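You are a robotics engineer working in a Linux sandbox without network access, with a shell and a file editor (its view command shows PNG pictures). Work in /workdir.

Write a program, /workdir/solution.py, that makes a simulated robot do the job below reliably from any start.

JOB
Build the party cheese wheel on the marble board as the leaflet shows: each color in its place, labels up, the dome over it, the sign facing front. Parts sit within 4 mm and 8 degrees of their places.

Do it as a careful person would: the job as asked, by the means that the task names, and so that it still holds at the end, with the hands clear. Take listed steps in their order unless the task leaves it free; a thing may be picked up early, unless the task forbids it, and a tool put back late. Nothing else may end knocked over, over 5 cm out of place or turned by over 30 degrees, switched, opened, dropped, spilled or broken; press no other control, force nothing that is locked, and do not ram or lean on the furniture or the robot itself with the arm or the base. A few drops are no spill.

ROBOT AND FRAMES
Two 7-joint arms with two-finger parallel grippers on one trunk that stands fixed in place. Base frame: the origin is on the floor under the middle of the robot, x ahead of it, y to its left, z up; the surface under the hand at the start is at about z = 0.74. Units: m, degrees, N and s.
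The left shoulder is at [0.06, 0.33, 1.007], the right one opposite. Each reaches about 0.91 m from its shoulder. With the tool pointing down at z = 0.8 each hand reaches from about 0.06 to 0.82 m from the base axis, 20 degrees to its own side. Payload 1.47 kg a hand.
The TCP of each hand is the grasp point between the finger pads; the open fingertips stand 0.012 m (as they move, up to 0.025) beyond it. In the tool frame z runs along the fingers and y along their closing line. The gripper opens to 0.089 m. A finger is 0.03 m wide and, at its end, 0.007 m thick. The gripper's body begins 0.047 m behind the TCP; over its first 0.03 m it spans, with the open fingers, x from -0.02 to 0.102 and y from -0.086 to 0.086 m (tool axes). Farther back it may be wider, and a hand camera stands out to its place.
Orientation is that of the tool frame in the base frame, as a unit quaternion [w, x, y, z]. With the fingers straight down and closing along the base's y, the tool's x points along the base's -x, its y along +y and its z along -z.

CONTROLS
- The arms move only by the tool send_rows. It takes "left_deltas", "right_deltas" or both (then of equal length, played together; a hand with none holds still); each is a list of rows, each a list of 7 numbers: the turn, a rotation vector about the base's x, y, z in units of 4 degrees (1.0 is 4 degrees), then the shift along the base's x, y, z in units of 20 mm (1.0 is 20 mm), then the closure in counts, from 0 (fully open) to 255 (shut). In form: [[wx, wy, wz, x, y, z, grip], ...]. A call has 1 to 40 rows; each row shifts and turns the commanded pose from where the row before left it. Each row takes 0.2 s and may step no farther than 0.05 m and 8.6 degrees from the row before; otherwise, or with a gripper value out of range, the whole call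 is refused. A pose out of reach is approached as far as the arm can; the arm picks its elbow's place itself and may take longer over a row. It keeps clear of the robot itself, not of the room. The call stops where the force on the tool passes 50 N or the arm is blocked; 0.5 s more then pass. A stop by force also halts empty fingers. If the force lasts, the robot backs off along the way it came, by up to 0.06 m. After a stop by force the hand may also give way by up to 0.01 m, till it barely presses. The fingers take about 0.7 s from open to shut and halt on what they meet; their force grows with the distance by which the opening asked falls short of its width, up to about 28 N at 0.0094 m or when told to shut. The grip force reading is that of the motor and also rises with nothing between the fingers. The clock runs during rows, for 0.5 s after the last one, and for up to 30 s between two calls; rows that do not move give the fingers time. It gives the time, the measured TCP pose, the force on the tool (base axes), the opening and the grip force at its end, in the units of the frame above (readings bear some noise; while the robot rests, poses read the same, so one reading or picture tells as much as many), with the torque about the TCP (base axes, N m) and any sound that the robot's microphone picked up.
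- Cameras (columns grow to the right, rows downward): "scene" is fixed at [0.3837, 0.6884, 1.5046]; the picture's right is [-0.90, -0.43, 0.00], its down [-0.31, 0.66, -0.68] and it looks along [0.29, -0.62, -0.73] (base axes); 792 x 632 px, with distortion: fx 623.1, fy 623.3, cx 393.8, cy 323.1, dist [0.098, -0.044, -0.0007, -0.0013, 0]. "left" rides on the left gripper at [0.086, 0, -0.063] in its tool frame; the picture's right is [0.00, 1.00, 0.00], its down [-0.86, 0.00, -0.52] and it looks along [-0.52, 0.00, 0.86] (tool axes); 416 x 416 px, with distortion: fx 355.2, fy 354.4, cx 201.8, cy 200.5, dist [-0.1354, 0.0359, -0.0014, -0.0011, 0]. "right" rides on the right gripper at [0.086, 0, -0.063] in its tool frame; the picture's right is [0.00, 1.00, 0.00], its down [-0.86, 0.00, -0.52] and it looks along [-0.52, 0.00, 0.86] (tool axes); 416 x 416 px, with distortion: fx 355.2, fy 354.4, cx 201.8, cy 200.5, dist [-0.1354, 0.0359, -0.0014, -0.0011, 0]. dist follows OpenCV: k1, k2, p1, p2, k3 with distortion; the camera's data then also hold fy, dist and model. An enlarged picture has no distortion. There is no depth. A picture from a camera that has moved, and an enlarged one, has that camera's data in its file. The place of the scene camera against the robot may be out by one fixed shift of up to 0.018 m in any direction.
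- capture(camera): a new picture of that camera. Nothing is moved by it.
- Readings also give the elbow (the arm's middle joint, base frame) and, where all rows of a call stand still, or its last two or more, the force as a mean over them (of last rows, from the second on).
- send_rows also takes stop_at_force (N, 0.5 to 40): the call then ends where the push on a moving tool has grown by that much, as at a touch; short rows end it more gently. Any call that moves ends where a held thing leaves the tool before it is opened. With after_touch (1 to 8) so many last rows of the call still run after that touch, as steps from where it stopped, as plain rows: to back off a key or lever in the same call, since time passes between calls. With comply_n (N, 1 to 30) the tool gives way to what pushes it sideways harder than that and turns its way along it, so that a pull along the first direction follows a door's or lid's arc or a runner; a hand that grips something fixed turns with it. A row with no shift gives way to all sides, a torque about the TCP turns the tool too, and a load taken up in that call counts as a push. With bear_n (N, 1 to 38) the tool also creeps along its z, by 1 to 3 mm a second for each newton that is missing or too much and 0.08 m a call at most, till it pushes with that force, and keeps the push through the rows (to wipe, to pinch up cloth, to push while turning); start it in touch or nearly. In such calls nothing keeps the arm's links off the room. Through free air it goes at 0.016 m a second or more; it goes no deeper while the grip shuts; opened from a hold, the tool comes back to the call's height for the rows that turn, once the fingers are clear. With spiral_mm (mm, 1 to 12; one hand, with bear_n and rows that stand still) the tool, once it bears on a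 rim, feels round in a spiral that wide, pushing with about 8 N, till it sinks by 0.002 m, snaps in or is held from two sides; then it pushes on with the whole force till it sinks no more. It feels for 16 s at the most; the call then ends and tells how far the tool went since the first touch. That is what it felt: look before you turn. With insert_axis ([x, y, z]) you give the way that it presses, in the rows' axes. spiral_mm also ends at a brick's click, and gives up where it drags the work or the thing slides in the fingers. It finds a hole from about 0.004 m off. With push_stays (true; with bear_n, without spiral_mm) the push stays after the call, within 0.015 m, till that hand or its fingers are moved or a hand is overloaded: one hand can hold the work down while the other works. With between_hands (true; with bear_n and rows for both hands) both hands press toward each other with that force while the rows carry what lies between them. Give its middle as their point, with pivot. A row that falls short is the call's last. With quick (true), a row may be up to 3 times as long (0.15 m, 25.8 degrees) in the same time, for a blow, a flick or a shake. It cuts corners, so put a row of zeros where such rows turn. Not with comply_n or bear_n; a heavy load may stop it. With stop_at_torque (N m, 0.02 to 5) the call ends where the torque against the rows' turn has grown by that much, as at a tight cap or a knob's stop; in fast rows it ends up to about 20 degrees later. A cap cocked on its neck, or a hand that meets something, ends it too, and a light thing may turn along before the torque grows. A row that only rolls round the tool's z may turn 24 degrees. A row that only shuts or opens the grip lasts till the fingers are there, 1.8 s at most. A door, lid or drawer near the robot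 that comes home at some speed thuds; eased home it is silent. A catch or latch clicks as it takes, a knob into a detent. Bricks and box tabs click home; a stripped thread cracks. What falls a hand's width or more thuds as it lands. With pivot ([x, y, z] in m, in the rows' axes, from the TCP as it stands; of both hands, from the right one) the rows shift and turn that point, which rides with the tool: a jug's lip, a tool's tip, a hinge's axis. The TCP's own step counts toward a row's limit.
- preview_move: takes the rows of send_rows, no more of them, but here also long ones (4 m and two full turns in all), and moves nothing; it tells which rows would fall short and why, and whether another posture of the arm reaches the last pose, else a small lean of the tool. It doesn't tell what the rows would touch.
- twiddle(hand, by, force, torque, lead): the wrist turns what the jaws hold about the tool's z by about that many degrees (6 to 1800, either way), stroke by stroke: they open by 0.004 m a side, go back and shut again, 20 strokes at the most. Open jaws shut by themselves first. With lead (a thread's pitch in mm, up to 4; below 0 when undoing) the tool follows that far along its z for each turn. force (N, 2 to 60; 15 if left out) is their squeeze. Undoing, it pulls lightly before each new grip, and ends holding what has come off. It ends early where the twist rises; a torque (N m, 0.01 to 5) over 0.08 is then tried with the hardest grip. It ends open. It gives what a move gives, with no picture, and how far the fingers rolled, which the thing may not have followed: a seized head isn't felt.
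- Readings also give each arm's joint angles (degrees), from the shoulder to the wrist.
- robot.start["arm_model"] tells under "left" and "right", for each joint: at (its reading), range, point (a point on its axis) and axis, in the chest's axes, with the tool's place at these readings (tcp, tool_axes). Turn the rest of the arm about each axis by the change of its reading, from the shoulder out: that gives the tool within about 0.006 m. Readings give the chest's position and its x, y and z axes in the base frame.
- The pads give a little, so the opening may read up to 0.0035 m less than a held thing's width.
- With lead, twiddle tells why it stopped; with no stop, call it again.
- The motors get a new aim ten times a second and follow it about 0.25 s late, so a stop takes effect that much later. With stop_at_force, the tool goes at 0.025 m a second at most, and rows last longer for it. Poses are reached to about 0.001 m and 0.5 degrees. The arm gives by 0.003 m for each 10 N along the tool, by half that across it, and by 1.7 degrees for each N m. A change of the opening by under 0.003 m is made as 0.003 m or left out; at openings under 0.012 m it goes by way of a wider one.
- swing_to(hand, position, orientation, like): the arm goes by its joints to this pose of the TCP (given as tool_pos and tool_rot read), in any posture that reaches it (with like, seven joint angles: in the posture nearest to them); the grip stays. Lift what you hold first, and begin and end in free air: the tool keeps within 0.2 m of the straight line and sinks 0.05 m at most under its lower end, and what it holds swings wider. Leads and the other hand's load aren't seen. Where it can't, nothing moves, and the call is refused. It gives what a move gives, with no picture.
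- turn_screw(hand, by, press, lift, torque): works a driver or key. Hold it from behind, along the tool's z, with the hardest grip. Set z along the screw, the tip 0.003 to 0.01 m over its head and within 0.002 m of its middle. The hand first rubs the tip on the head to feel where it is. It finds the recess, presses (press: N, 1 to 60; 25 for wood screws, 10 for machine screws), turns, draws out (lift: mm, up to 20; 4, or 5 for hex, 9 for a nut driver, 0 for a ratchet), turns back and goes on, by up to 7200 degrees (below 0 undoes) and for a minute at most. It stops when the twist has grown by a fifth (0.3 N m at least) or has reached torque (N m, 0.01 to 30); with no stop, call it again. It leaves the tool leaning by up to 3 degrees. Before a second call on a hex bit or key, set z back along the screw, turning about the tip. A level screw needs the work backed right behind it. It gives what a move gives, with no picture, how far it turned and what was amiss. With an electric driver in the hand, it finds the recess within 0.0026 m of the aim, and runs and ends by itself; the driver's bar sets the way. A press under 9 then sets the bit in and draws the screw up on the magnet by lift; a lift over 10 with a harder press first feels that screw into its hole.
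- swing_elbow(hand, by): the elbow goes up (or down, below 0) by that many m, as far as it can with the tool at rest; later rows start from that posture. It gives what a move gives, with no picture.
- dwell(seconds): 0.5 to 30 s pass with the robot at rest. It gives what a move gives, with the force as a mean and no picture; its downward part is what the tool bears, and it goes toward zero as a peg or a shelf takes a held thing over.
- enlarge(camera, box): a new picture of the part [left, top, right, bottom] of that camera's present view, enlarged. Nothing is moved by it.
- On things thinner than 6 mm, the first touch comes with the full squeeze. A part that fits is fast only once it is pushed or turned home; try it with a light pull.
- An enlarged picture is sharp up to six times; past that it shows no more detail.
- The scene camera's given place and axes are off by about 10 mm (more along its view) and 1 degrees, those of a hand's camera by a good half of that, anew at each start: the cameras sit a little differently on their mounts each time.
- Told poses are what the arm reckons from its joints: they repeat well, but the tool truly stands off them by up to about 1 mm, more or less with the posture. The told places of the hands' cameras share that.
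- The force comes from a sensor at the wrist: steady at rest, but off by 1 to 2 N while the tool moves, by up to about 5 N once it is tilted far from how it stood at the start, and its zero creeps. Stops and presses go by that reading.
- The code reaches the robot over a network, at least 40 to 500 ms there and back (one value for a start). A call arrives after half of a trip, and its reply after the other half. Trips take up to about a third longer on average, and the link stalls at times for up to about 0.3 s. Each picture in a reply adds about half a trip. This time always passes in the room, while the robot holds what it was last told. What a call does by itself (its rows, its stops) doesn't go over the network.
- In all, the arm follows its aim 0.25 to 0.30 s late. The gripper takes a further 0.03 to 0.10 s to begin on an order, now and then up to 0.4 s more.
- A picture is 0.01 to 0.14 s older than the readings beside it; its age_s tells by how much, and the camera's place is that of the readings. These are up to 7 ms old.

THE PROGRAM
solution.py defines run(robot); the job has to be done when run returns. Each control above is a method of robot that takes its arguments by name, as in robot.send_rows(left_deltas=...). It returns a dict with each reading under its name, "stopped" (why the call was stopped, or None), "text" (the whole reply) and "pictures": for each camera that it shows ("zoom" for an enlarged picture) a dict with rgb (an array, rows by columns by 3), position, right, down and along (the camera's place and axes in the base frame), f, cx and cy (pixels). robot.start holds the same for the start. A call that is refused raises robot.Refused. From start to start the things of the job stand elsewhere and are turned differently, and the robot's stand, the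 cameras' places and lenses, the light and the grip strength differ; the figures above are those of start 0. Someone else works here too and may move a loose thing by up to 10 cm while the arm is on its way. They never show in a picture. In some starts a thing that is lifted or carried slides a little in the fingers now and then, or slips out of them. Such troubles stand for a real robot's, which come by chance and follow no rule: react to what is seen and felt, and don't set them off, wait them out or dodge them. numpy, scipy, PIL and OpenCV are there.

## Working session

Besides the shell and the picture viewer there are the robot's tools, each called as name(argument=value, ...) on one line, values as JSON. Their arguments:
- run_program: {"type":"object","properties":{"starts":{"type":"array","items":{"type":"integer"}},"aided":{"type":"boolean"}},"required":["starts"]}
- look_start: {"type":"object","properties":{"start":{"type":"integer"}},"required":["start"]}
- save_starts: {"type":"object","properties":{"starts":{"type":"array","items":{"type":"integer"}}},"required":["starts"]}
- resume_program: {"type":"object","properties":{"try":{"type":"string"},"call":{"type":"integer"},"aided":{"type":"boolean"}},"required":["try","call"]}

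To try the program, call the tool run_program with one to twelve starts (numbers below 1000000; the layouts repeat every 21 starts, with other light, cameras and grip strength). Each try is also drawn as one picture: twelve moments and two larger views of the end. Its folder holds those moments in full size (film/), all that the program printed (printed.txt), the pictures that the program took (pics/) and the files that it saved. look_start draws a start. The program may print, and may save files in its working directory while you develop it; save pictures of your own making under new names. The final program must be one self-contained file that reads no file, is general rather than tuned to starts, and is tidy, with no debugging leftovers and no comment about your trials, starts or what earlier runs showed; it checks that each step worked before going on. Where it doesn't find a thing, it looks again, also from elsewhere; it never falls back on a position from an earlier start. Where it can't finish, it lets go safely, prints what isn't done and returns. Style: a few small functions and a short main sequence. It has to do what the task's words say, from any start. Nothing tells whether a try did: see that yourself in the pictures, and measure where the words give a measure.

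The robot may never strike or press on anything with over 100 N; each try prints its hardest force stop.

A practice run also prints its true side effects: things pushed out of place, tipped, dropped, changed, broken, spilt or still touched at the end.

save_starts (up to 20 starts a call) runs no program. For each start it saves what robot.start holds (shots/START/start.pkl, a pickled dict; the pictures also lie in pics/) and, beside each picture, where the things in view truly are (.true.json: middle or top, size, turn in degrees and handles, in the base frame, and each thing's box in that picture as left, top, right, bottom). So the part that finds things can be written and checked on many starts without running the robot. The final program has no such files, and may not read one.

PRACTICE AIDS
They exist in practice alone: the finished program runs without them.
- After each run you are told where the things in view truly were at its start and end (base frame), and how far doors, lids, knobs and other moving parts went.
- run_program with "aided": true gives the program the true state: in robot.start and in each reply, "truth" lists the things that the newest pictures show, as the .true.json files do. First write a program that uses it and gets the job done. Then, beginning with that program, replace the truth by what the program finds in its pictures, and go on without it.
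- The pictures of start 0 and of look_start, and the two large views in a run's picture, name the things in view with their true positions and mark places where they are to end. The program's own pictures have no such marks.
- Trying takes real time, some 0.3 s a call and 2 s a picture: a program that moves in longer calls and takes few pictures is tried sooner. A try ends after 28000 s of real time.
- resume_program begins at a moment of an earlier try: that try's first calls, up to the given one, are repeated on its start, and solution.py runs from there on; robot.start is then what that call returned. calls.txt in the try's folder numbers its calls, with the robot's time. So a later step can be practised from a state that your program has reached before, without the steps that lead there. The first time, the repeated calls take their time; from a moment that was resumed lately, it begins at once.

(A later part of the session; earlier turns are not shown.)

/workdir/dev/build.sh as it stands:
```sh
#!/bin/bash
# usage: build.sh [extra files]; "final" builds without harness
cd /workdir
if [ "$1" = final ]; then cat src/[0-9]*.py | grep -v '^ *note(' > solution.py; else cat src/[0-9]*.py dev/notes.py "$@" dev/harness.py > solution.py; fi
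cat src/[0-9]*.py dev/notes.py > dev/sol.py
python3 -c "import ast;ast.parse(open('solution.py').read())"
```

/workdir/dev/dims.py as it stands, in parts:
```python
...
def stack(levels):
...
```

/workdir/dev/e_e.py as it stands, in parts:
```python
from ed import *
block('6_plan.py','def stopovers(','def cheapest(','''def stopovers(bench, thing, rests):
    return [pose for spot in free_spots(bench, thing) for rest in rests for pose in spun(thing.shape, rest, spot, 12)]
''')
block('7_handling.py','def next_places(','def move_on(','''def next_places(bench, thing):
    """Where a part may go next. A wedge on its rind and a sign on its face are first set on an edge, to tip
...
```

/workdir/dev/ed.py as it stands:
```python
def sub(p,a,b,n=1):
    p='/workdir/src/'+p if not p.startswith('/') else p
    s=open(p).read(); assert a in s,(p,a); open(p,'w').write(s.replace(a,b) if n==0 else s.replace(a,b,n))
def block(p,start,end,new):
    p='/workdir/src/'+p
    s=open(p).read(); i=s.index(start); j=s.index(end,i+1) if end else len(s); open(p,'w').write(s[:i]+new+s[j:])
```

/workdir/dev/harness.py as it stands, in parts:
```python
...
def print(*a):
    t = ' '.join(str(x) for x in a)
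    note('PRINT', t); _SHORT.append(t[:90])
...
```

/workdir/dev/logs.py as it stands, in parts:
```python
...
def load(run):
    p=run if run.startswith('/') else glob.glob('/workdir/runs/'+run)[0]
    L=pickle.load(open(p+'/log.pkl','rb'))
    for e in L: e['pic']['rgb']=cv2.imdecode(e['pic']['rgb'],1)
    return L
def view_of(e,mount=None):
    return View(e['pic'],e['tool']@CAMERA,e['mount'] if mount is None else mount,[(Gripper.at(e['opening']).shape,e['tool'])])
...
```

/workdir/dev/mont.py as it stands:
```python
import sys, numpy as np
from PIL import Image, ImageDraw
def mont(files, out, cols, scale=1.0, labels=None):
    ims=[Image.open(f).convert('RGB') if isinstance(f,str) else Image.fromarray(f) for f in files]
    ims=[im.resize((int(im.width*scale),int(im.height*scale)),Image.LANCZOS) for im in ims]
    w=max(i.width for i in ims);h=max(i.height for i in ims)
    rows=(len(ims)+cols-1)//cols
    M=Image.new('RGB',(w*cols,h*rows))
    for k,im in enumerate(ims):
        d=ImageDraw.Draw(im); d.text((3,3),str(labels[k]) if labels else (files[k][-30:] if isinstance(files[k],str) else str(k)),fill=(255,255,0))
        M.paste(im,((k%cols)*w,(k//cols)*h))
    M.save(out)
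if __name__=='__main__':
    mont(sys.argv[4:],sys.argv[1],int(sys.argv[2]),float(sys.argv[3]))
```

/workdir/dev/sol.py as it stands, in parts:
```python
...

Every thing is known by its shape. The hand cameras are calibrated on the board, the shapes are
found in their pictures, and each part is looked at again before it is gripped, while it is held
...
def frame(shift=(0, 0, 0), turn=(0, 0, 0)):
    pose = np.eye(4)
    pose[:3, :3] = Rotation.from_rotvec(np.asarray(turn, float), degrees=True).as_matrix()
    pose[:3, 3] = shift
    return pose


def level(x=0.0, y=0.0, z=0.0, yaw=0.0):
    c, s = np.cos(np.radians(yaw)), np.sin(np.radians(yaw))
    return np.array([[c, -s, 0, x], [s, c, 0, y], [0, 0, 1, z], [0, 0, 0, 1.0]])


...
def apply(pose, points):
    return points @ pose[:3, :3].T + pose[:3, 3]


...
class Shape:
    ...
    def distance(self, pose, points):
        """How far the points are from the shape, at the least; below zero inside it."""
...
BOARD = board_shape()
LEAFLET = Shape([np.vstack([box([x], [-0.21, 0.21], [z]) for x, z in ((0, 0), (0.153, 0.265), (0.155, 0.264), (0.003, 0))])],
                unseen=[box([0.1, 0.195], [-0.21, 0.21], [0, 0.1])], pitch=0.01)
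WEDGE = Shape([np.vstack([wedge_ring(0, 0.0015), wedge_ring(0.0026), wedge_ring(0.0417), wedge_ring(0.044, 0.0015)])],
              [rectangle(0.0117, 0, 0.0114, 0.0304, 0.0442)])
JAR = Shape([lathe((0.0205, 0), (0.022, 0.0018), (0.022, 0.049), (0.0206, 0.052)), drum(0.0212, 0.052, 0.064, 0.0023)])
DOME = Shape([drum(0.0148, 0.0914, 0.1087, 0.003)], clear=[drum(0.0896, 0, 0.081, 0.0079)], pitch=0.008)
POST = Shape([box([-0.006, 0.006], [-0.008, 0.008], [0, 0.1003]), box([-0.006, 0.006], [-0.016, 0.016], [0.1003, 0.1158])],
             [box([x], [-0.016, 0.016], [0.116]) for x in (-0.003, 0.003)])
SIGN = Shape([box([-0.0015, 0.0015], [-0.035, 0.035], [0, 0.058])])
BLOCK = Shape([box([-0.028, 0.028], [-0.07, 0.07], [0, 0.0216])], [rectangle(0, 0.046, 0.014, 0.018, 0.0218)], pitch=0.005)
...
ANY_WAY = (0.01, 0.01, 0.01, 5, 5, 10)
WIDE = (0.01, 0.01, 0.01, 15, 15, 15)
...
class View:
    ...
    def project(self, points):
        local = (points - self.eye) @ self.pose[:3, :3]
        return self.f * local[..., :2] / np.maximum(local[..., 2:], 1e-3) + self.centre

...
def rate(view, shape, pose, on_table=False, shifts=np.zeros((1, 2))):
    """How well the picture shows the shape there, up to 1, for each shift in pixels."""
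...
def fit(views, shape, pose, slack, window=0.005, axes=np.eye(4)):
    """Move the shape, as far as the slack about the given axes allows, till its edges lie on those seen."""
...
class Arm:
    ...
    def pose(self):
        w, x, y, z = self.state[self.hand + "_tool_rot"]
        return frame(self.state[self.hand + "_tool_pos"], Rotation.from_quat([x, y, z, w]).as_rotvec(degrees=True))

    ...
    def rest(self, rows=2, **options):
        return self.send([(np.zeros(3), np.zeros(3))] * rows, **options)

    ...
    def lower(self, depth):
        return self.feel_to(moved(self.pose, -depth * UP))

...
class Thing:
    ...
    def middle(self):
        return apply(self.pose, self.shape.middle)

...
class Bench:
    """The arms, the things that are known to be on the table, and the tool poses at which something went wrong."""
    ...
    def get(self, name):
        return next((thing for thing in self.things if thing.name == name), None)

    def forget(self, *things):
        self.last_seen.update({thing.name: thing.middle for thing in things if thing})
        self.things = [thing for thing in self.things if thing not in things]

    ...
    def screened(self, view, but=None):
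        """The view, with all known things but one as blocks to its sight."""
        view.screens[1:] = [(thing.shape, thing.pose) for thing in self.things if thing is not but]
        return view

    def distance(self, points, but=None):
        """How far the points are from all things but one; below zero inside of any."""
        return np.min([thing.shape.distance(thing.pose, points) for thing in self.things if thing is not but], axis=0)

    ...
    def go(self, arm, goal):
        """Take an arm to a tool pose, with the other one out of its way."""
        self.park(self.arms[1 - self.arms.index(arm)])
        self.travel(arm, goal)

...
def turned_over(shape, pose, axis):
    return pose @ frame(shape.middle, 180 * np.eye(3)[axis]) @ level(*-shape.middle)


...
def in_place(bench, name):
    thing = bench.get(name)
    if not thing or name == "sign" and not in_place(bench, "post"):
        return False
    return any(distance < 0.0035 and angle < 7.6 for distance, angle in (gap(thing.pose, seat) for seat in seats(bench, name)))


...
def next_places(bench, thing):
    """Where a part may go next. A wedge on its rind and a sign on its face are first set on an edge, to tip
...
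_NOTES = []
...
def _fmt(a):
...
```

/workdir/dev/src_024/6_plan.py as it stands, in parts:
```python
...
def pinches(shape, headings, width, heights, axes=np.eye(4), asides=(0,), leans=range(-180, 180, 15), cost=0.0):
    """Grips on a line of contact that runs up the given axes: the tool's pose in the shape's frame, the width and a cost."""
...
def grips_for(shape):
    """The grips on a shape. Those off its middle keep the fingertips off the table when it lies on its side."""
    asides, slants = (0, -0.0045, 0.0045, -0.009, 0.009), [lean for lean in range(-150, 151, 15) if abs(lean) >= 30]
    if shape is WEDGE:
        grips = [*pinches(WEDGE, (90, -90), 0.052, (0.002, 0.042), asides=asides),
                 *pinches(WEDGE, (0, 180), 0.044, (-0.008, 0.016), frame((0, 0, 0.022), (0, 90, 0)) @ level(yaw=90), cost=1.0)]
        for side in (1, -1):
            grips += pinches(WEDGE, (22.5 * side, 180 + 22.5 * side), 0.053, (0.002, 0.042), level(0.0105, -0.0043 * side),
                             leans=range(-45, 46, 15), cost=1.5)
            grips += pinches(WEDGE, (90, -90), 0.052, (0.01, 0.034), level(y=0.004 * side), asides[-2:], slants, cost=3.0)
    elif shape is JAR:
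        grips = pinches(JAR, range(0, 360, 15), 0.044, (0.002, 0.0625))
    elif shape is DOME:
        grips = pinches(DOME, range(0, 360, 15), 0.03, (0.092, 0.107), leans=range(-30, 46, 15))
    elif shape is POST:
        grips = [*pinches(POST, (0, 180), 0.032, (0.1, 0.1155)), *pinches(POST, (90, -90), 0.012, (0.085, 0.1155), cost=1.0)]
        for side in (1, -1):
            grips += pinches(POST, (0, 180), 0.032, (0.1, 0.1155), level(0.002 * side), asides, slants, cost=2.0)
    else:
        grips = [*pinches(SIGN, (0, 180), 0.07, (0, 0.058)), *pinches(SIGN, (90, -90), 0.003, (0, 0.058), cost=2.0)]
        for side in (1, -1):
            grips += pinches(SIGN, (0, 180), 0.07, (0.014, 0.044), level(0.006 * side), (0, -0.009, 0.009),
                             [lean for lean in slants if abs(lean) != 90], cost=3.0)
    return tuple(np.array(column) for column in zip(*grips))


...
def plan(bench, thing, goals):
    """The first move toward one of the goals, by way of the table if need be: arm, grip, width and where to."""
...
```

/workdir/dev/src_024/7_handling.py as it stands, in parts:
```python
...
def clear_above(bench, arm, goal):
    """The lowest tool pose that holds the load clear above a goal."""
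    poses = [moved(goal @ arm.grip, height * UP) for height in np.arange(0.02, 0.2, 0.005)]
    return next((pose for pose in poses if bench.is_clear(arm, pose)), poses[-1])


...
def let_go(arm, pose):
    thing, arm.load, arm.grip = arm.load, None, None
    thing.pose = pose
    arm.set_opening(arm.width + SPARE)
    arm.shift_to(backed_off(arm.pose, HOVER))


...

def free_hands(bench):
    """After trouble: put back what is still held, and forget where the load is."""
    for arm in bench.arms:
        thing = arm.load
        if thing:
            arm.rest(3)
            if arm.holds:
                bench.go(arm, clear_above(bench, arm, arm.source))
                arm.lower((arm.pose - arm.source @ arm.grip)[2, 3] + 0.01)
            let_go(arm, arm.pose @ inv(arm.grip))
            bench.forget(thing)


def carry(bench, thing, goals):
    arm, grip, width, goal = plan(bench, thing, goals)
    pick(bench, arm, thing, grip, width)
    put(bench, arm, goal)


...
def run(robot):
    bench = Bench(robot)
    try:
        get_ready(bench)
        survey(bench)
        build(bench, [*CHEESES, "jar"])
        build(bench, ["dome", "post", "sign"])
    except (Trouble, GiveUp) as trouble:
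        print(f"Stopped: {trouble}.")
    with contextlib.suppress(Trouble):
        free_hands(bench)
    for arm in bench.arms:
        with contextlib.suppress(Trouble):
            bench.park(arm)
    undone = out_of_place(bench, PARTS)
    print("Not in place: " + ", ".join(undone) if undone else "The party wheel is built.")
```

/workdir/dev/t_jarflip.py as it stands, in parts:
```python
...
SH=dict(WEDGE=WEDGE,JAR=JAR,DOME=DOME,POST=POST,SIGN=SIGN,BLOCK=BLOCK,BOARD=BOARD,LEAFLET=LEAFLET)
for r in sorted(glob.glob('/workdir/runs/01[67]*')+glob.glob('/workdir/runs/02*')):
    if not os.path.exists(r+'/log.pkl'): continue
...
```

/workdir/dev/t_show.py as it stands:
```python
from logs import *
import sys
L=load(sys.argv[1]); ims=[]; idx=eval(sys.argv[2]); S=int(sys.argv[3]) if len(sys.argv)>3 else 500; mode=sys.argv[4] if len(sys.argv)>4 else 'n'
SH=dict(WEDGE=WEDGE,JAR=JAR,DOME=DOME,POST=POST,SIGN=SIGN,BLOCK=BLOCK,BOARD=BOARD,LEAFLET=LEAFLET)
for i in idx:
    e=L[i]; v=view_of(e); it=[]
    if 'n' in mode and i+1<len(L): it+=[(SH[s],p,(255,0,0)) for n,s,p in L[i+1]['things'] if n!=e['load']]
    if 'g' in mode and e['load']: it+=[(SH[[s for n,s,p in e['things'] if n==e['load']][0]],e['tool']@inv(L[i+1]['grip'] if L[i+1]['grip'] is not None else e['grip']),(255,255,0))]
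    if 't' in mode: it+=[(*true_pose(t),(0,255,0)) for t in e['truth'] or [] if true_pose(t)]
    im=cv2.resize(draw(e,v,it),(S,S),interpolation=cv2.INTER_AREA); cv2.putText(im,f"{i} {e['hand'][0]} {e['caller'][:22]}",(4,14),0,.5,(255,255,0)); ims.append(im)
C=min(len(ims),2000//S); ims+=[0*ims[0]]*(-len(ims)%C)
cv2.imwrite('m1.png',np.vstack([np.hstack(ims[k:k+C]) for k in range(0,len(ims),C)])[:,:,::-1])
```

```bash
cd /workdir/runs; for s in 28 38; do echo == $s; sed -n '/INJECT post/,$p' 024_start$s/notes.txt | grep -v "ink\|in hand\|base\|truth" | cut -c1-190 | head -9; done; echo == 35; sed -n '/INJECT sign/,$p' 024_start35/notes.txt | cut -c1-190; echo == 23; grep -B8 -A3 "did not get there" 024_start23/notes.txt | cut -c1-190
```

```text
== 28
[c634 p145] INJECT post 13.37 0.002384 <644.3 -153.0 799.0 yaw -169.0 tilt 0.3>
[c640 p145] PRINT post: injected slip
[c647 p147] identified [0.5474, -0.134, 0.77] 0.02804 0.7765 POST <639.2 -163.0 746.0 yaw 164.3 tilt 90.0>
[c662 p151] inspect post 4 0.8578 0.8552 <639.9 -162.8 746.3 yaw 164.4 tilt 89.8> <639.9 -162.7 745.9 yaw 164.5 tilt 89.4>
[c676 p155] inspect post 4 0.8402 0.8386 <639.8 -163.0 746.6 yaw 164.2 tilt 89.9> <639.8 -163.0 746.7 yaw 164.2 tilt 89.9>
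[c676 p155] PRINT post: there is no room to grip it
[c680 p157] identified [0.5442, -0.1333, 0.77] 0.02757 0.8035 POST <638.9 -162.3 746.0 yaw 164.3 tilt 90.0>
[c695 p161] inspect post 4 0.8608 0.8624 <639.9 -162.8 746.2 yaw 164.3 tilt 89.9> <639.9 -162.8 746.1 yaw 164.3 tilt 89.8>
[c711 p165] inspect post 4 0.8446 0.8377 <639.7 -162.9 746.7 yaw 164.2 tilt 89.9> <639.7 -162.9 746.8 yaw 164.3 tilt 89.8>
== 38
[c832 p182] INJECT post 5.307 0.007789 <709.5 -71.9 794.9 yaw -165.8 tilt 0.2>
[c838 p182] PRINT post: injected slip
[c845 p184] identified [0.6116, -0.1318, 0.77] 0.02883 0.7292 POST <707.7 -130.0 746.0 yaw -176.4 tilt 90.0>
[c858 p188] inspect post 4 0.8457 0.8441 <707.9 -130.0 746.3 yaw -176.4 tilt 90.0> <707.9 -130.0 746.3 yaw -176.4 tilt 90.0>
[c874 p192] inspect post 4 0.8346 0.8333 <708.3 -130.2 745.9 yaw -176.4 tilt 89.8> <708.2 -130.2 745.6 yaw -176.3 tilt 89.5>
[c874 p192] PRINT post: there is no room to grip it
[c878 p194] identified [0.6091, -0.134, 0.77] 0.02781 0.7619 POST <708.1 -130.3 746.0 yaw -176.4 tilt 90.0>
[c893 p198] inspect post 4 0.8136 0.7997 <708.0 -130.3 746.5 yaw -176.2 tilt 90.0> <708.1 -130.4 747.5 yaw -176.3 tilt 90.5>
[c907 p202] inspect post 4 0.8183 0.8163 <707.9 -130.1 746.6 yaw -176.4 tilt 90.0> <707.9 -130.1 746.7 yaw -176.4 tilt 90.1>
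== 35
[c917 p202] INJECT sign -12.75 0.003364 <774.5 -219.9 899.5 yaw 1.9 tilt 0.9>
[c920 p202] SOUND heard: thud
[c923 p202] PRINT sign: injected slip
[c930 p204] identified [0.8266, -0.1393, 0.77] 0.07602 0.4509 WEDGE <839.5 -141.0 765.9 yaw -3.4 tilt 90.0>
[c933 p205] in holder sign 0 <768.1 -397.4 749.8 yaw 3.9 tilt 3.1>
[c947 p210] rummage SIGN 4 0.2442 <794.5 -118.3 808.5 yaw -5.1 lean -2/-12>
[c951 p212] identified [0.7962, -0.178, 0.77] 0.01438 0.4376 WEDGE <798.2 -159.9 765.9 yaw -170.0 tilt 90.0>
[c954 p213] in holder sign 0 <771.3 -398.1 749.7 yaw 3.9 tilt 0.4>
[c958 p215] identified [0.7951, -0.1587, 0.77] 0.01241 0.3694 WEDGE <839.1 -137.7 765.9 yaw -12.7 tilt 90.0>
[c966 p218] identified [0.9138, -0.3045, 0.77] 0.08555 0.5197 BLOCK <898.6 -304.3 740.0 yaw 86.3 tilt 0.0>
[c969 p219] in holder sign 0 <771.8 -397.8 749.7 yaw 4.0 tilt 0.1>
[c975 p221] in holder sign 0 <769.1 -396.4 749.8 yaw 3.8 tilt 1.9>
[c996 p228] rummage SIGN 5 0.1725 <575.6 -78.6 866.7 yaw -101.1 tilt 85.8>
[c1011 p232] identified [0.9214, 0.0813, 0.77] 0.03618 0.2366 WEDGE <883.9 46.3 765.9 yaw 78.0 tilt 90.0>
[c1022 p235] PRINT Stopped: the sign was not found.
[c1024 p235] PRINT Not in place: sign
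[c1024 p235] calls 1024 pictures 236 cpu 249
== 23
[c95 p31] locate swiss 0.9392 <412.2 -336.1 740.2 yaw -73.7 tilt 0.0>
[c95 p31] label 0.8487 0.3112
[c98 p32] locate swiss 0.957 <412.3 -335.9 740.3 yaw -73.8 tilt 0.1>
[c100 p32] gripped swiss 0.0517 0.052
[c102 p33] in hand swiss 0.9102 0.9264 0.9264 [0.2033, 0.3918, -0.0909] [-0.1449, 0.0845, -0.0024]
[c107 p34] in hand swiss 0.9351 0.9401 0.9351 [-0.0, 0.0, 0.0] [0.0, 0.0, 0.0]
[c107 p34] base board 0.9195 <600.1 -44.5 740.3 yaw 0.1 tilt 0.0>
[c110 p34] STOPPED send_rows stopped in row 3 (right hand): the held thing left the tool; the commanded pose is now the measured one
[c110 p34] PRINT swiss: the hand did not get there
[c117 p35] in holder swiss 0.8866 <638.9 -5.1 759.7 yaw 45.4 tilt 0.3>
[c117 p35] label 0.8515 0.2874
[c129 p39] inspect swiss 4 0.8192 0.8208 <638.6 -5.6 760.8 yaw 45.5 tilt 0.2> <638.6 -5.6 761.0 yaw 45.4 tilt 0.1>
```

```bash
cd /workdir/dev; python3 t_show.py 024_start28 "[146,148]" 500 n; cp m1.png m2.png; python3 t_show.py 024_start38 "[183,185]" 500 n; cp m1.png m3.png; python3 t_show.py 024_start35 "[203,207,208,209]" 500 n; python3 -c "
import cv2,numpy as np
cv2.imwrite('m1.png',np.vstack([np.hstack([cv2.imread('m2.png'),cv2.imread('m3.png')]),cv2.imread('m1.png')]))"
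```

```text
(no output)
```

View /workdir/dev/m1.png

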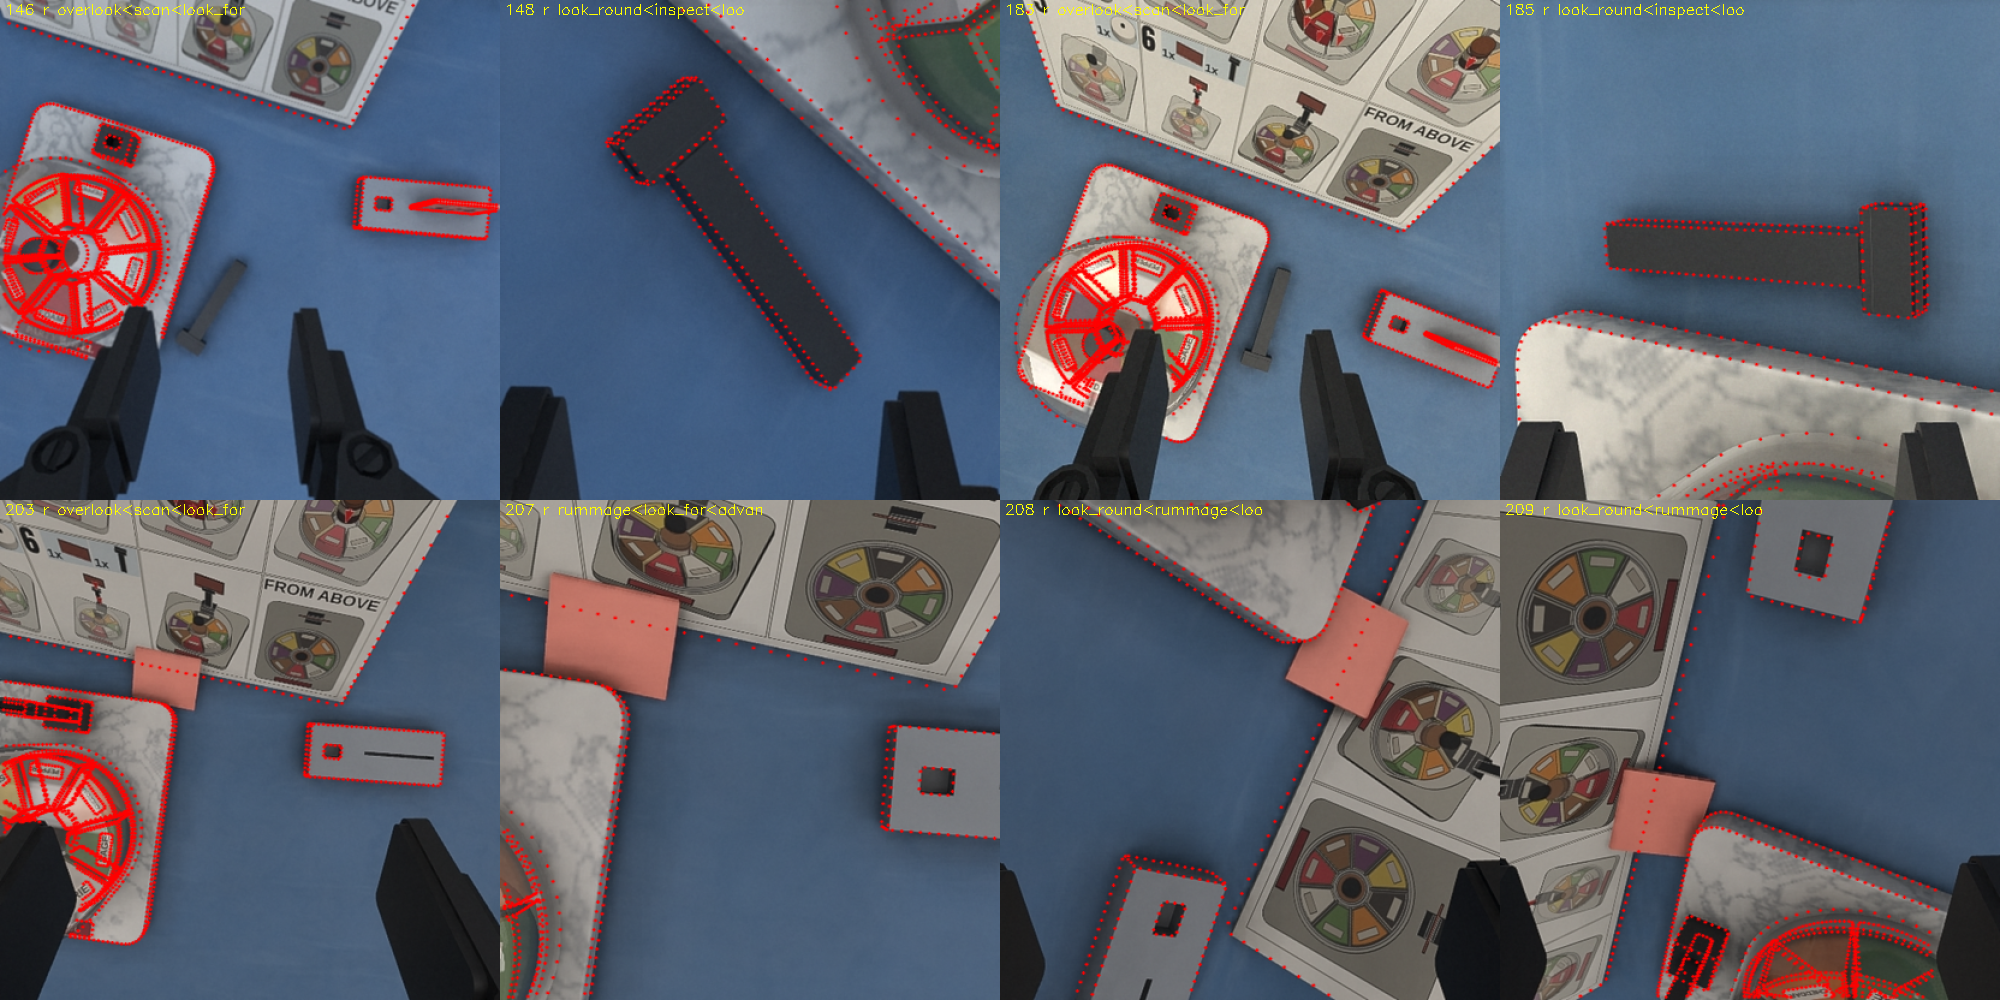

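```bash
cd /workdir/dev && python3 - <<'E'
from ed import *
sub('6_plan.py','''            grips += pinches(POST, (0, 180), 0.032, (0.1, 0.1155), level(0.002 * side), asides, slants, cost=2.0)
''','''            grips += pinches(POST, (0, 180), 0.032, (0.1, 0.1155), level(0.002 * side), asides, slants, cost=2.0)
            grips += pinches(POST, (0, 180), 0.016, (0.002, 0.09), level(0.002 * side), asides[:3], slants[2:7] + slants[-7:-2], cost=6.0)
''')
E
./build.sh dev/inj4.py; cat > t_post.py <<'E'
from t_plan import *
SH=dict(WEDGE=WEDGE,JAR=JAR,DOME=DOME,POST=POST,SIGN=SIGN,BLOCK=BLOCK,BOARD=BOARD,LEAFLET=LEAFLET)
t=time.time(); print(len(grips_for(POST)[0]),time.time()-t)
for r,i in (('024_start28',156),('024_start38',192)):
    L=load(r); b=Bench(R); b.things=[Thing(n,SH[s],p) for n,s,p in L[i-1]['things']]; th=b.get('post')
    for k in range(4):
        t=time.time()
        try: arm,grip,w,goal=plan(b,th,next_places(b,th))
        except Trouble: print('FAIL',time.time()-t); break
        print(sol._NOTES[-1],round(time.time()-t)); th.pose=goal
        if in_place(b,'post'): break
L=load('024_start35'); b=Bench(R); b.things=[Thing(n,SH[s],p) for n,s,p in L[210]['things']]
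print([t for t in L[210]['truth'] if 'price' in t['name']], sol._fmt(b.get('leaflet').pose))
views=[b.screened(view_of(L[i])) for i in range(207,211)]
for tilt in (60,65,70,75):
    p=level(0.824,-0.135,0.753,-4)@frame(turn=(0,tilt,0))@level(*-SIGN.middle)
    p=fit(views,SIGN,fit(views,SIGN,p,WIDE,0.008),ANY_WAY,0.003); print(sol._fmt(p),[round(rate(v,SIGN,p)[0],2) for v in views],b.distance(apply(p,SIGN.middle[None])))
print(views[0].project(np.array([[0.824,-0.135,0.753]]))/views[0].size)
th=Thing('sign',SIGN,turned_over(SIGN,p,2)); b.things.append(th); print(th.pose[2,:3])
for th.pose in (p,turned_over(SIGN,p,2)):
    try: plan(b,th,next_places(b,th)); print(sol._NOTES[-1])
    except Trouble: print('FAIL')
E
timeout 550 python3 t_post.py
```

```text
2612 0.4068291187286377
plan post right 2 22.27 382 0.016 <606.2 -153.4 767.2 yaw 164.4 lean -0/-0> <400.0 -197.9 746.0 yaw 90.0 tilt 90.0> 5
plan post right 1 10.86 14 0.032 <400.0 -78.4 765.2 yaw 90.0 lean 60/0> <721.5 4.8 764.0 yaw -0.1 tilt 0.0> 1
plan post right 2 22.4 267 0.016 <687.4 -131.3 767.1 yaw -176.4 lean -0/-0> <400.0 -197.9 746.0 yaw 90.0 tilt 90.0> 3
plan post right 1 10.89 14 0.032 <400.0 -78.4 765.2 yaw 90.0 lean 60/0> <721.9 4.3 764.0 yaw -0.2 tilt 0.0> 1
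[{'name': 'wheel price sign', 'centre': [0.824, -0.135, 0.753], 'size': [0.07, 0.003, 0.058], 'yaw': -94.0, 'tilt': 115, 'foot_top_z': [0.74, 0.767]}] <838.4 -118.6 740.0 yaw -3.9 tilt 0.2>
<798.3 -133.9 740.7 yaw -3.4 tilt 65.1> [np.float64(0.95), np.float64(0.94), np.float64(0.89), np.float64(0.95)] [0.01743745]
<798.3 -133.9 740.7 yaw -3.4 tilt 65.1> [np.float64(0.95), np.float64(0.94), np.float64(0.89), np.float64(0.95)] [0.01744212]
<798.3 -133.9 740.7 yaw -3.4 tilt 65.0> [np.float64(0.95), np.float64(0.94), np.float64(0.9), np.float64(0.95)] [0.01743704]
<798.3 -133.9 740.7 yaw -3.4 tilt 65.1> [np.float64(0.95), np.float64(0.94), np.float64(0.89), np.float64(0.95)] [0.017441]
[[0.21716115 0.27388195]]
[ 0.90680068 -0.00709042  0.4215    ]
FAIL
FAIL
```

```bash
cd /workdir/dev && python3 - <<'E'
from ed import *
block('7_handling.py','def free_hands','def carry','''def set_down(bench, arm):
    """Lower what is still held till it touches, let go, and forget where the load is."""
    thing = arm.load
    arm.rest(3)
    if arm.holds:
        arm.lower((arm.pose - arm.source @ arm.grip)[2, 3] + 0.01)
    let_go(arm, arm.pose @ inv(arm.grip))
    bench.forget(thing)


def free_hands(bench):
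    """After trouble: take what is still held back to where it stood, if the way allows, and set it down."""
    for arm in bench.arms:
        if arm.load:
            arm.rest(3)
            with contextlib.suppress(Trouble):
                if arm.holds:
                    bench.go(arm, clear_above(bench, arm, arm.source))
            set_down(bench, arm)


''')
sub('7_handling.py','''    except (Trouble, GiveUp) as trouble:
        print(f"Stopped: {trouble}.")
    with contextlib.suppress(Trouble):
        free_hands(bench)
''','''    except (Trouble, GiveUp, robot.Refused) as trouble:
        print(f"Stopped: {trouble}.")
    free_hands(bench)
''')
E
./build.sh; cat > t_pockets.py <<'E'
from logs import *
import os,re
ims={}
for r in sorted(glob.glob('/workdir/runs/01[67]*')+glob.glob('/workdir/runs/02*')+glob.glob('/workdir/runs/015*'))[::-1]:
    s=int(r.split('start')[1])%21
    if s in ims or not os.path.exists(r+'/log.pkl'): continue
    L=load(r); c=[i for i,e in enumerate(L) if e['caller'].startswith('calibrate')]
    if len(c)<3: continue
    e=L[c[2]]; v=view_of(e,L[-1]['mount'] if L[-1]['hand']==e['hand'] else [x for x in L if x['hand']==e['hand']][-1]['mount'])
    B=[p for n,sh,p in L[c[-1]+1]['things'] if n=='board'][0]
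    g=np.linspace(0.09,-0.09,330); X,Y=np.meshgrid(g,g,indexing='ij')
    px=v.project(apply(B,np.stack([X,Y,np.full_like(X,0.02)],-1))).astype(np.float32)
    im=cv2.remap(e['pic']['rgb'],px,None,cv2.INTER_LINEAR); cv2.putText(im,str(s),(4,18),0,.6,(255,0,0),2); ims[s]=im
print(sorted(ims)); ims=[ims[k] for k in sorted(ims)]; ims+=[0*ims[0]]*(-len(ims)%6)
cv2.imwrite('m1.png',np.vstack([np.hstack(ims[k:k+6]) for k in range(0,len(ims),6)])[:,:,::-1])
E
timeout 550 python3 t_pockets.py
```

```text
[0, 1, 2, 3, 4, 5, 6, 7, 8, 9, 10, 11, 12, 13, 14, 15, 16, 17, 18, 19, 20]
```

View /workdir/dev/m1.png

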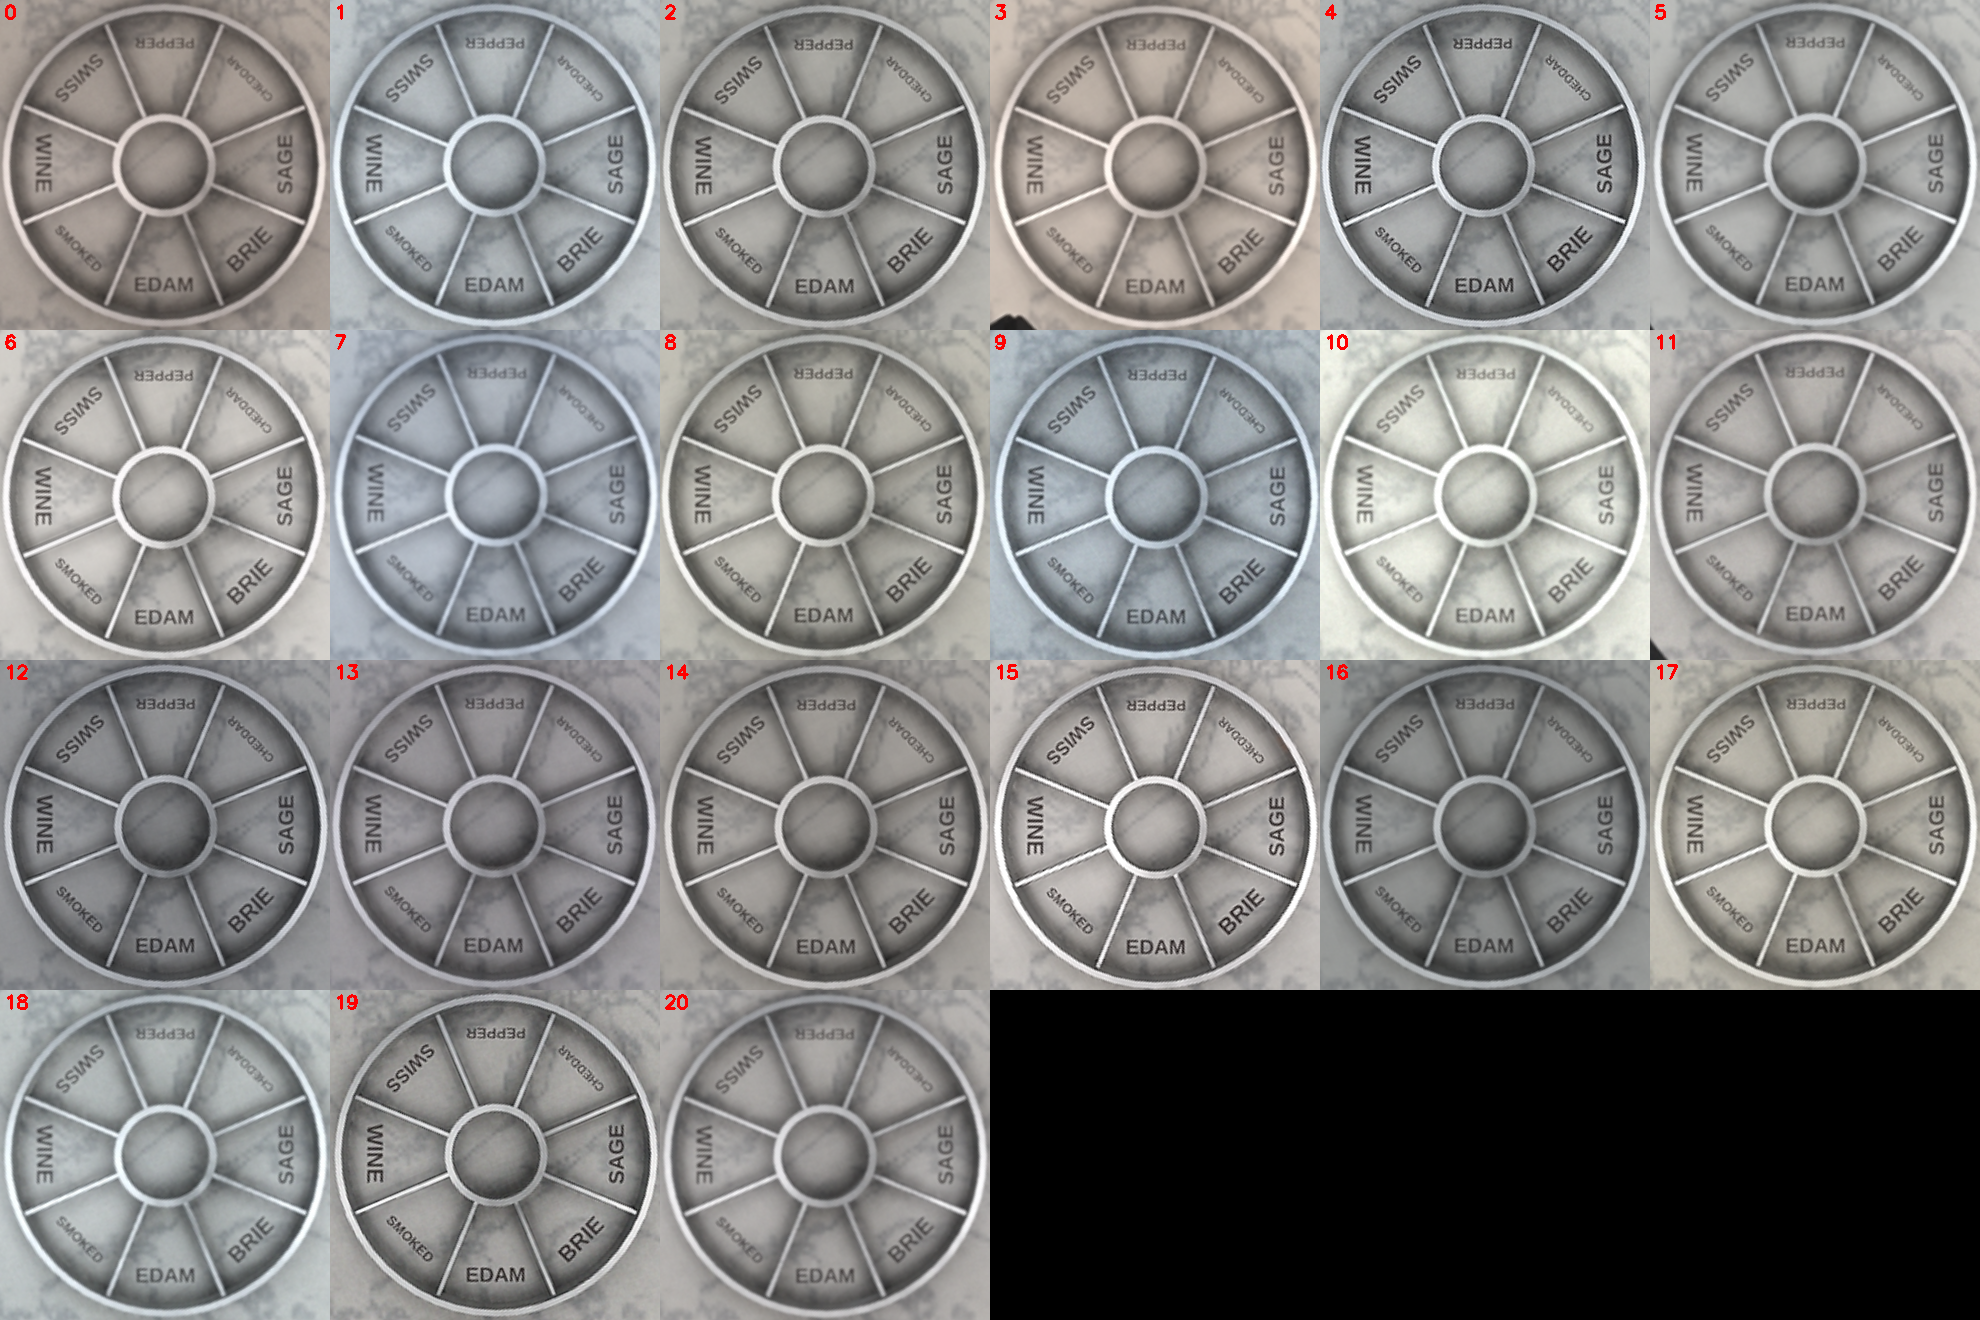

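```bash
cd /workdir/dev && cat > t_end.py <<'E'
from logs import *
import sys
ims=[]
for r in sorted(glob.glob('/workdir/runs/'+sys.argv[1])):
    L=load(r); c=[e for e in L if e['caller'].startswith('locate') and e['radius']>0.1]
    im=cv2.resize(c[-1]['pic']['rgb'],(480,480),interpolation=cv2.INTER_AREA); cv2.putText(im,r[18:],(4,18),0,.6,(255,255,0),2); ims.append(im)
ims+=[0*ims[0]]*(-len(ims)%4)
cv2.imwrite('m1.png',np.vstack([np.hstack(ims[k:k+4]) for k in range(0,len(ims),4)])[:,:,::-1])
E
python3 t_end.py '024*'; ./build.sh final; cp -r ../src src_025; cd ..; wc -l solution.py; grep -n "note(\|open(\|pickle\|truth\|_R\b" solution.py; python3 -m pyflakes solution.py 2>&1 | head; awk 'length>150{print FILENAME": "FNR": "length}' solution.py; python3 - <<'E'
import ast,re
s=open('/workdir/solution.py').read(); t=ast.parse(s)
names=[n.name for n in ast.walk(t) if isinstance(n,(ast.FunctionDef,ast.ClassDef))]+[x.id for n in t.body if isinstance(n,ast.Assign) for tt in n.targets for x in ast.walk(tt) if isinstance(x,ast.Name)]+[a.asname or a.name for n in t.body if isinstance(n,(ast.Import,ast.ImportFrom)) for a in n.names]
print('unused:',[n for n in names if len(re.findall(r'\b'+n+r'\b',s))<2])
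print(sorted(((n.end_lineno-n.lineno+1,n.name) for n in ast.walk(t) if isinstance(n,ast.FunctionDef)),reverse=True)[:8])
for f in ast.walk(t):
    if isinstance(f,ast.FunctionDef):
        st={x.id for x in ast.walk(f) if isinstance(x,ast.Name) and isinstance(x.ctx,ast.Store)}|{a.arg for a in f.args.args}; ld={x.id for x in ast.walk(f) if isinstance(x,ast.Name) and isinstance(x.ctx,ast.Load)}
        if st-ld-{'_','self'}: print(f.name,st-ld-{'_','self'})
E
```

```text
1605 solution.py
python3.13: No module named pyflakes
unused: ['run']
[(28, 'fit'), (25, 'grips_for'), (25, 'calibrate'), (24, 'put'), (20, 'scan'), (19, 'inspect'), (18, 'sight_any_way'), (18, 'plan')]
```

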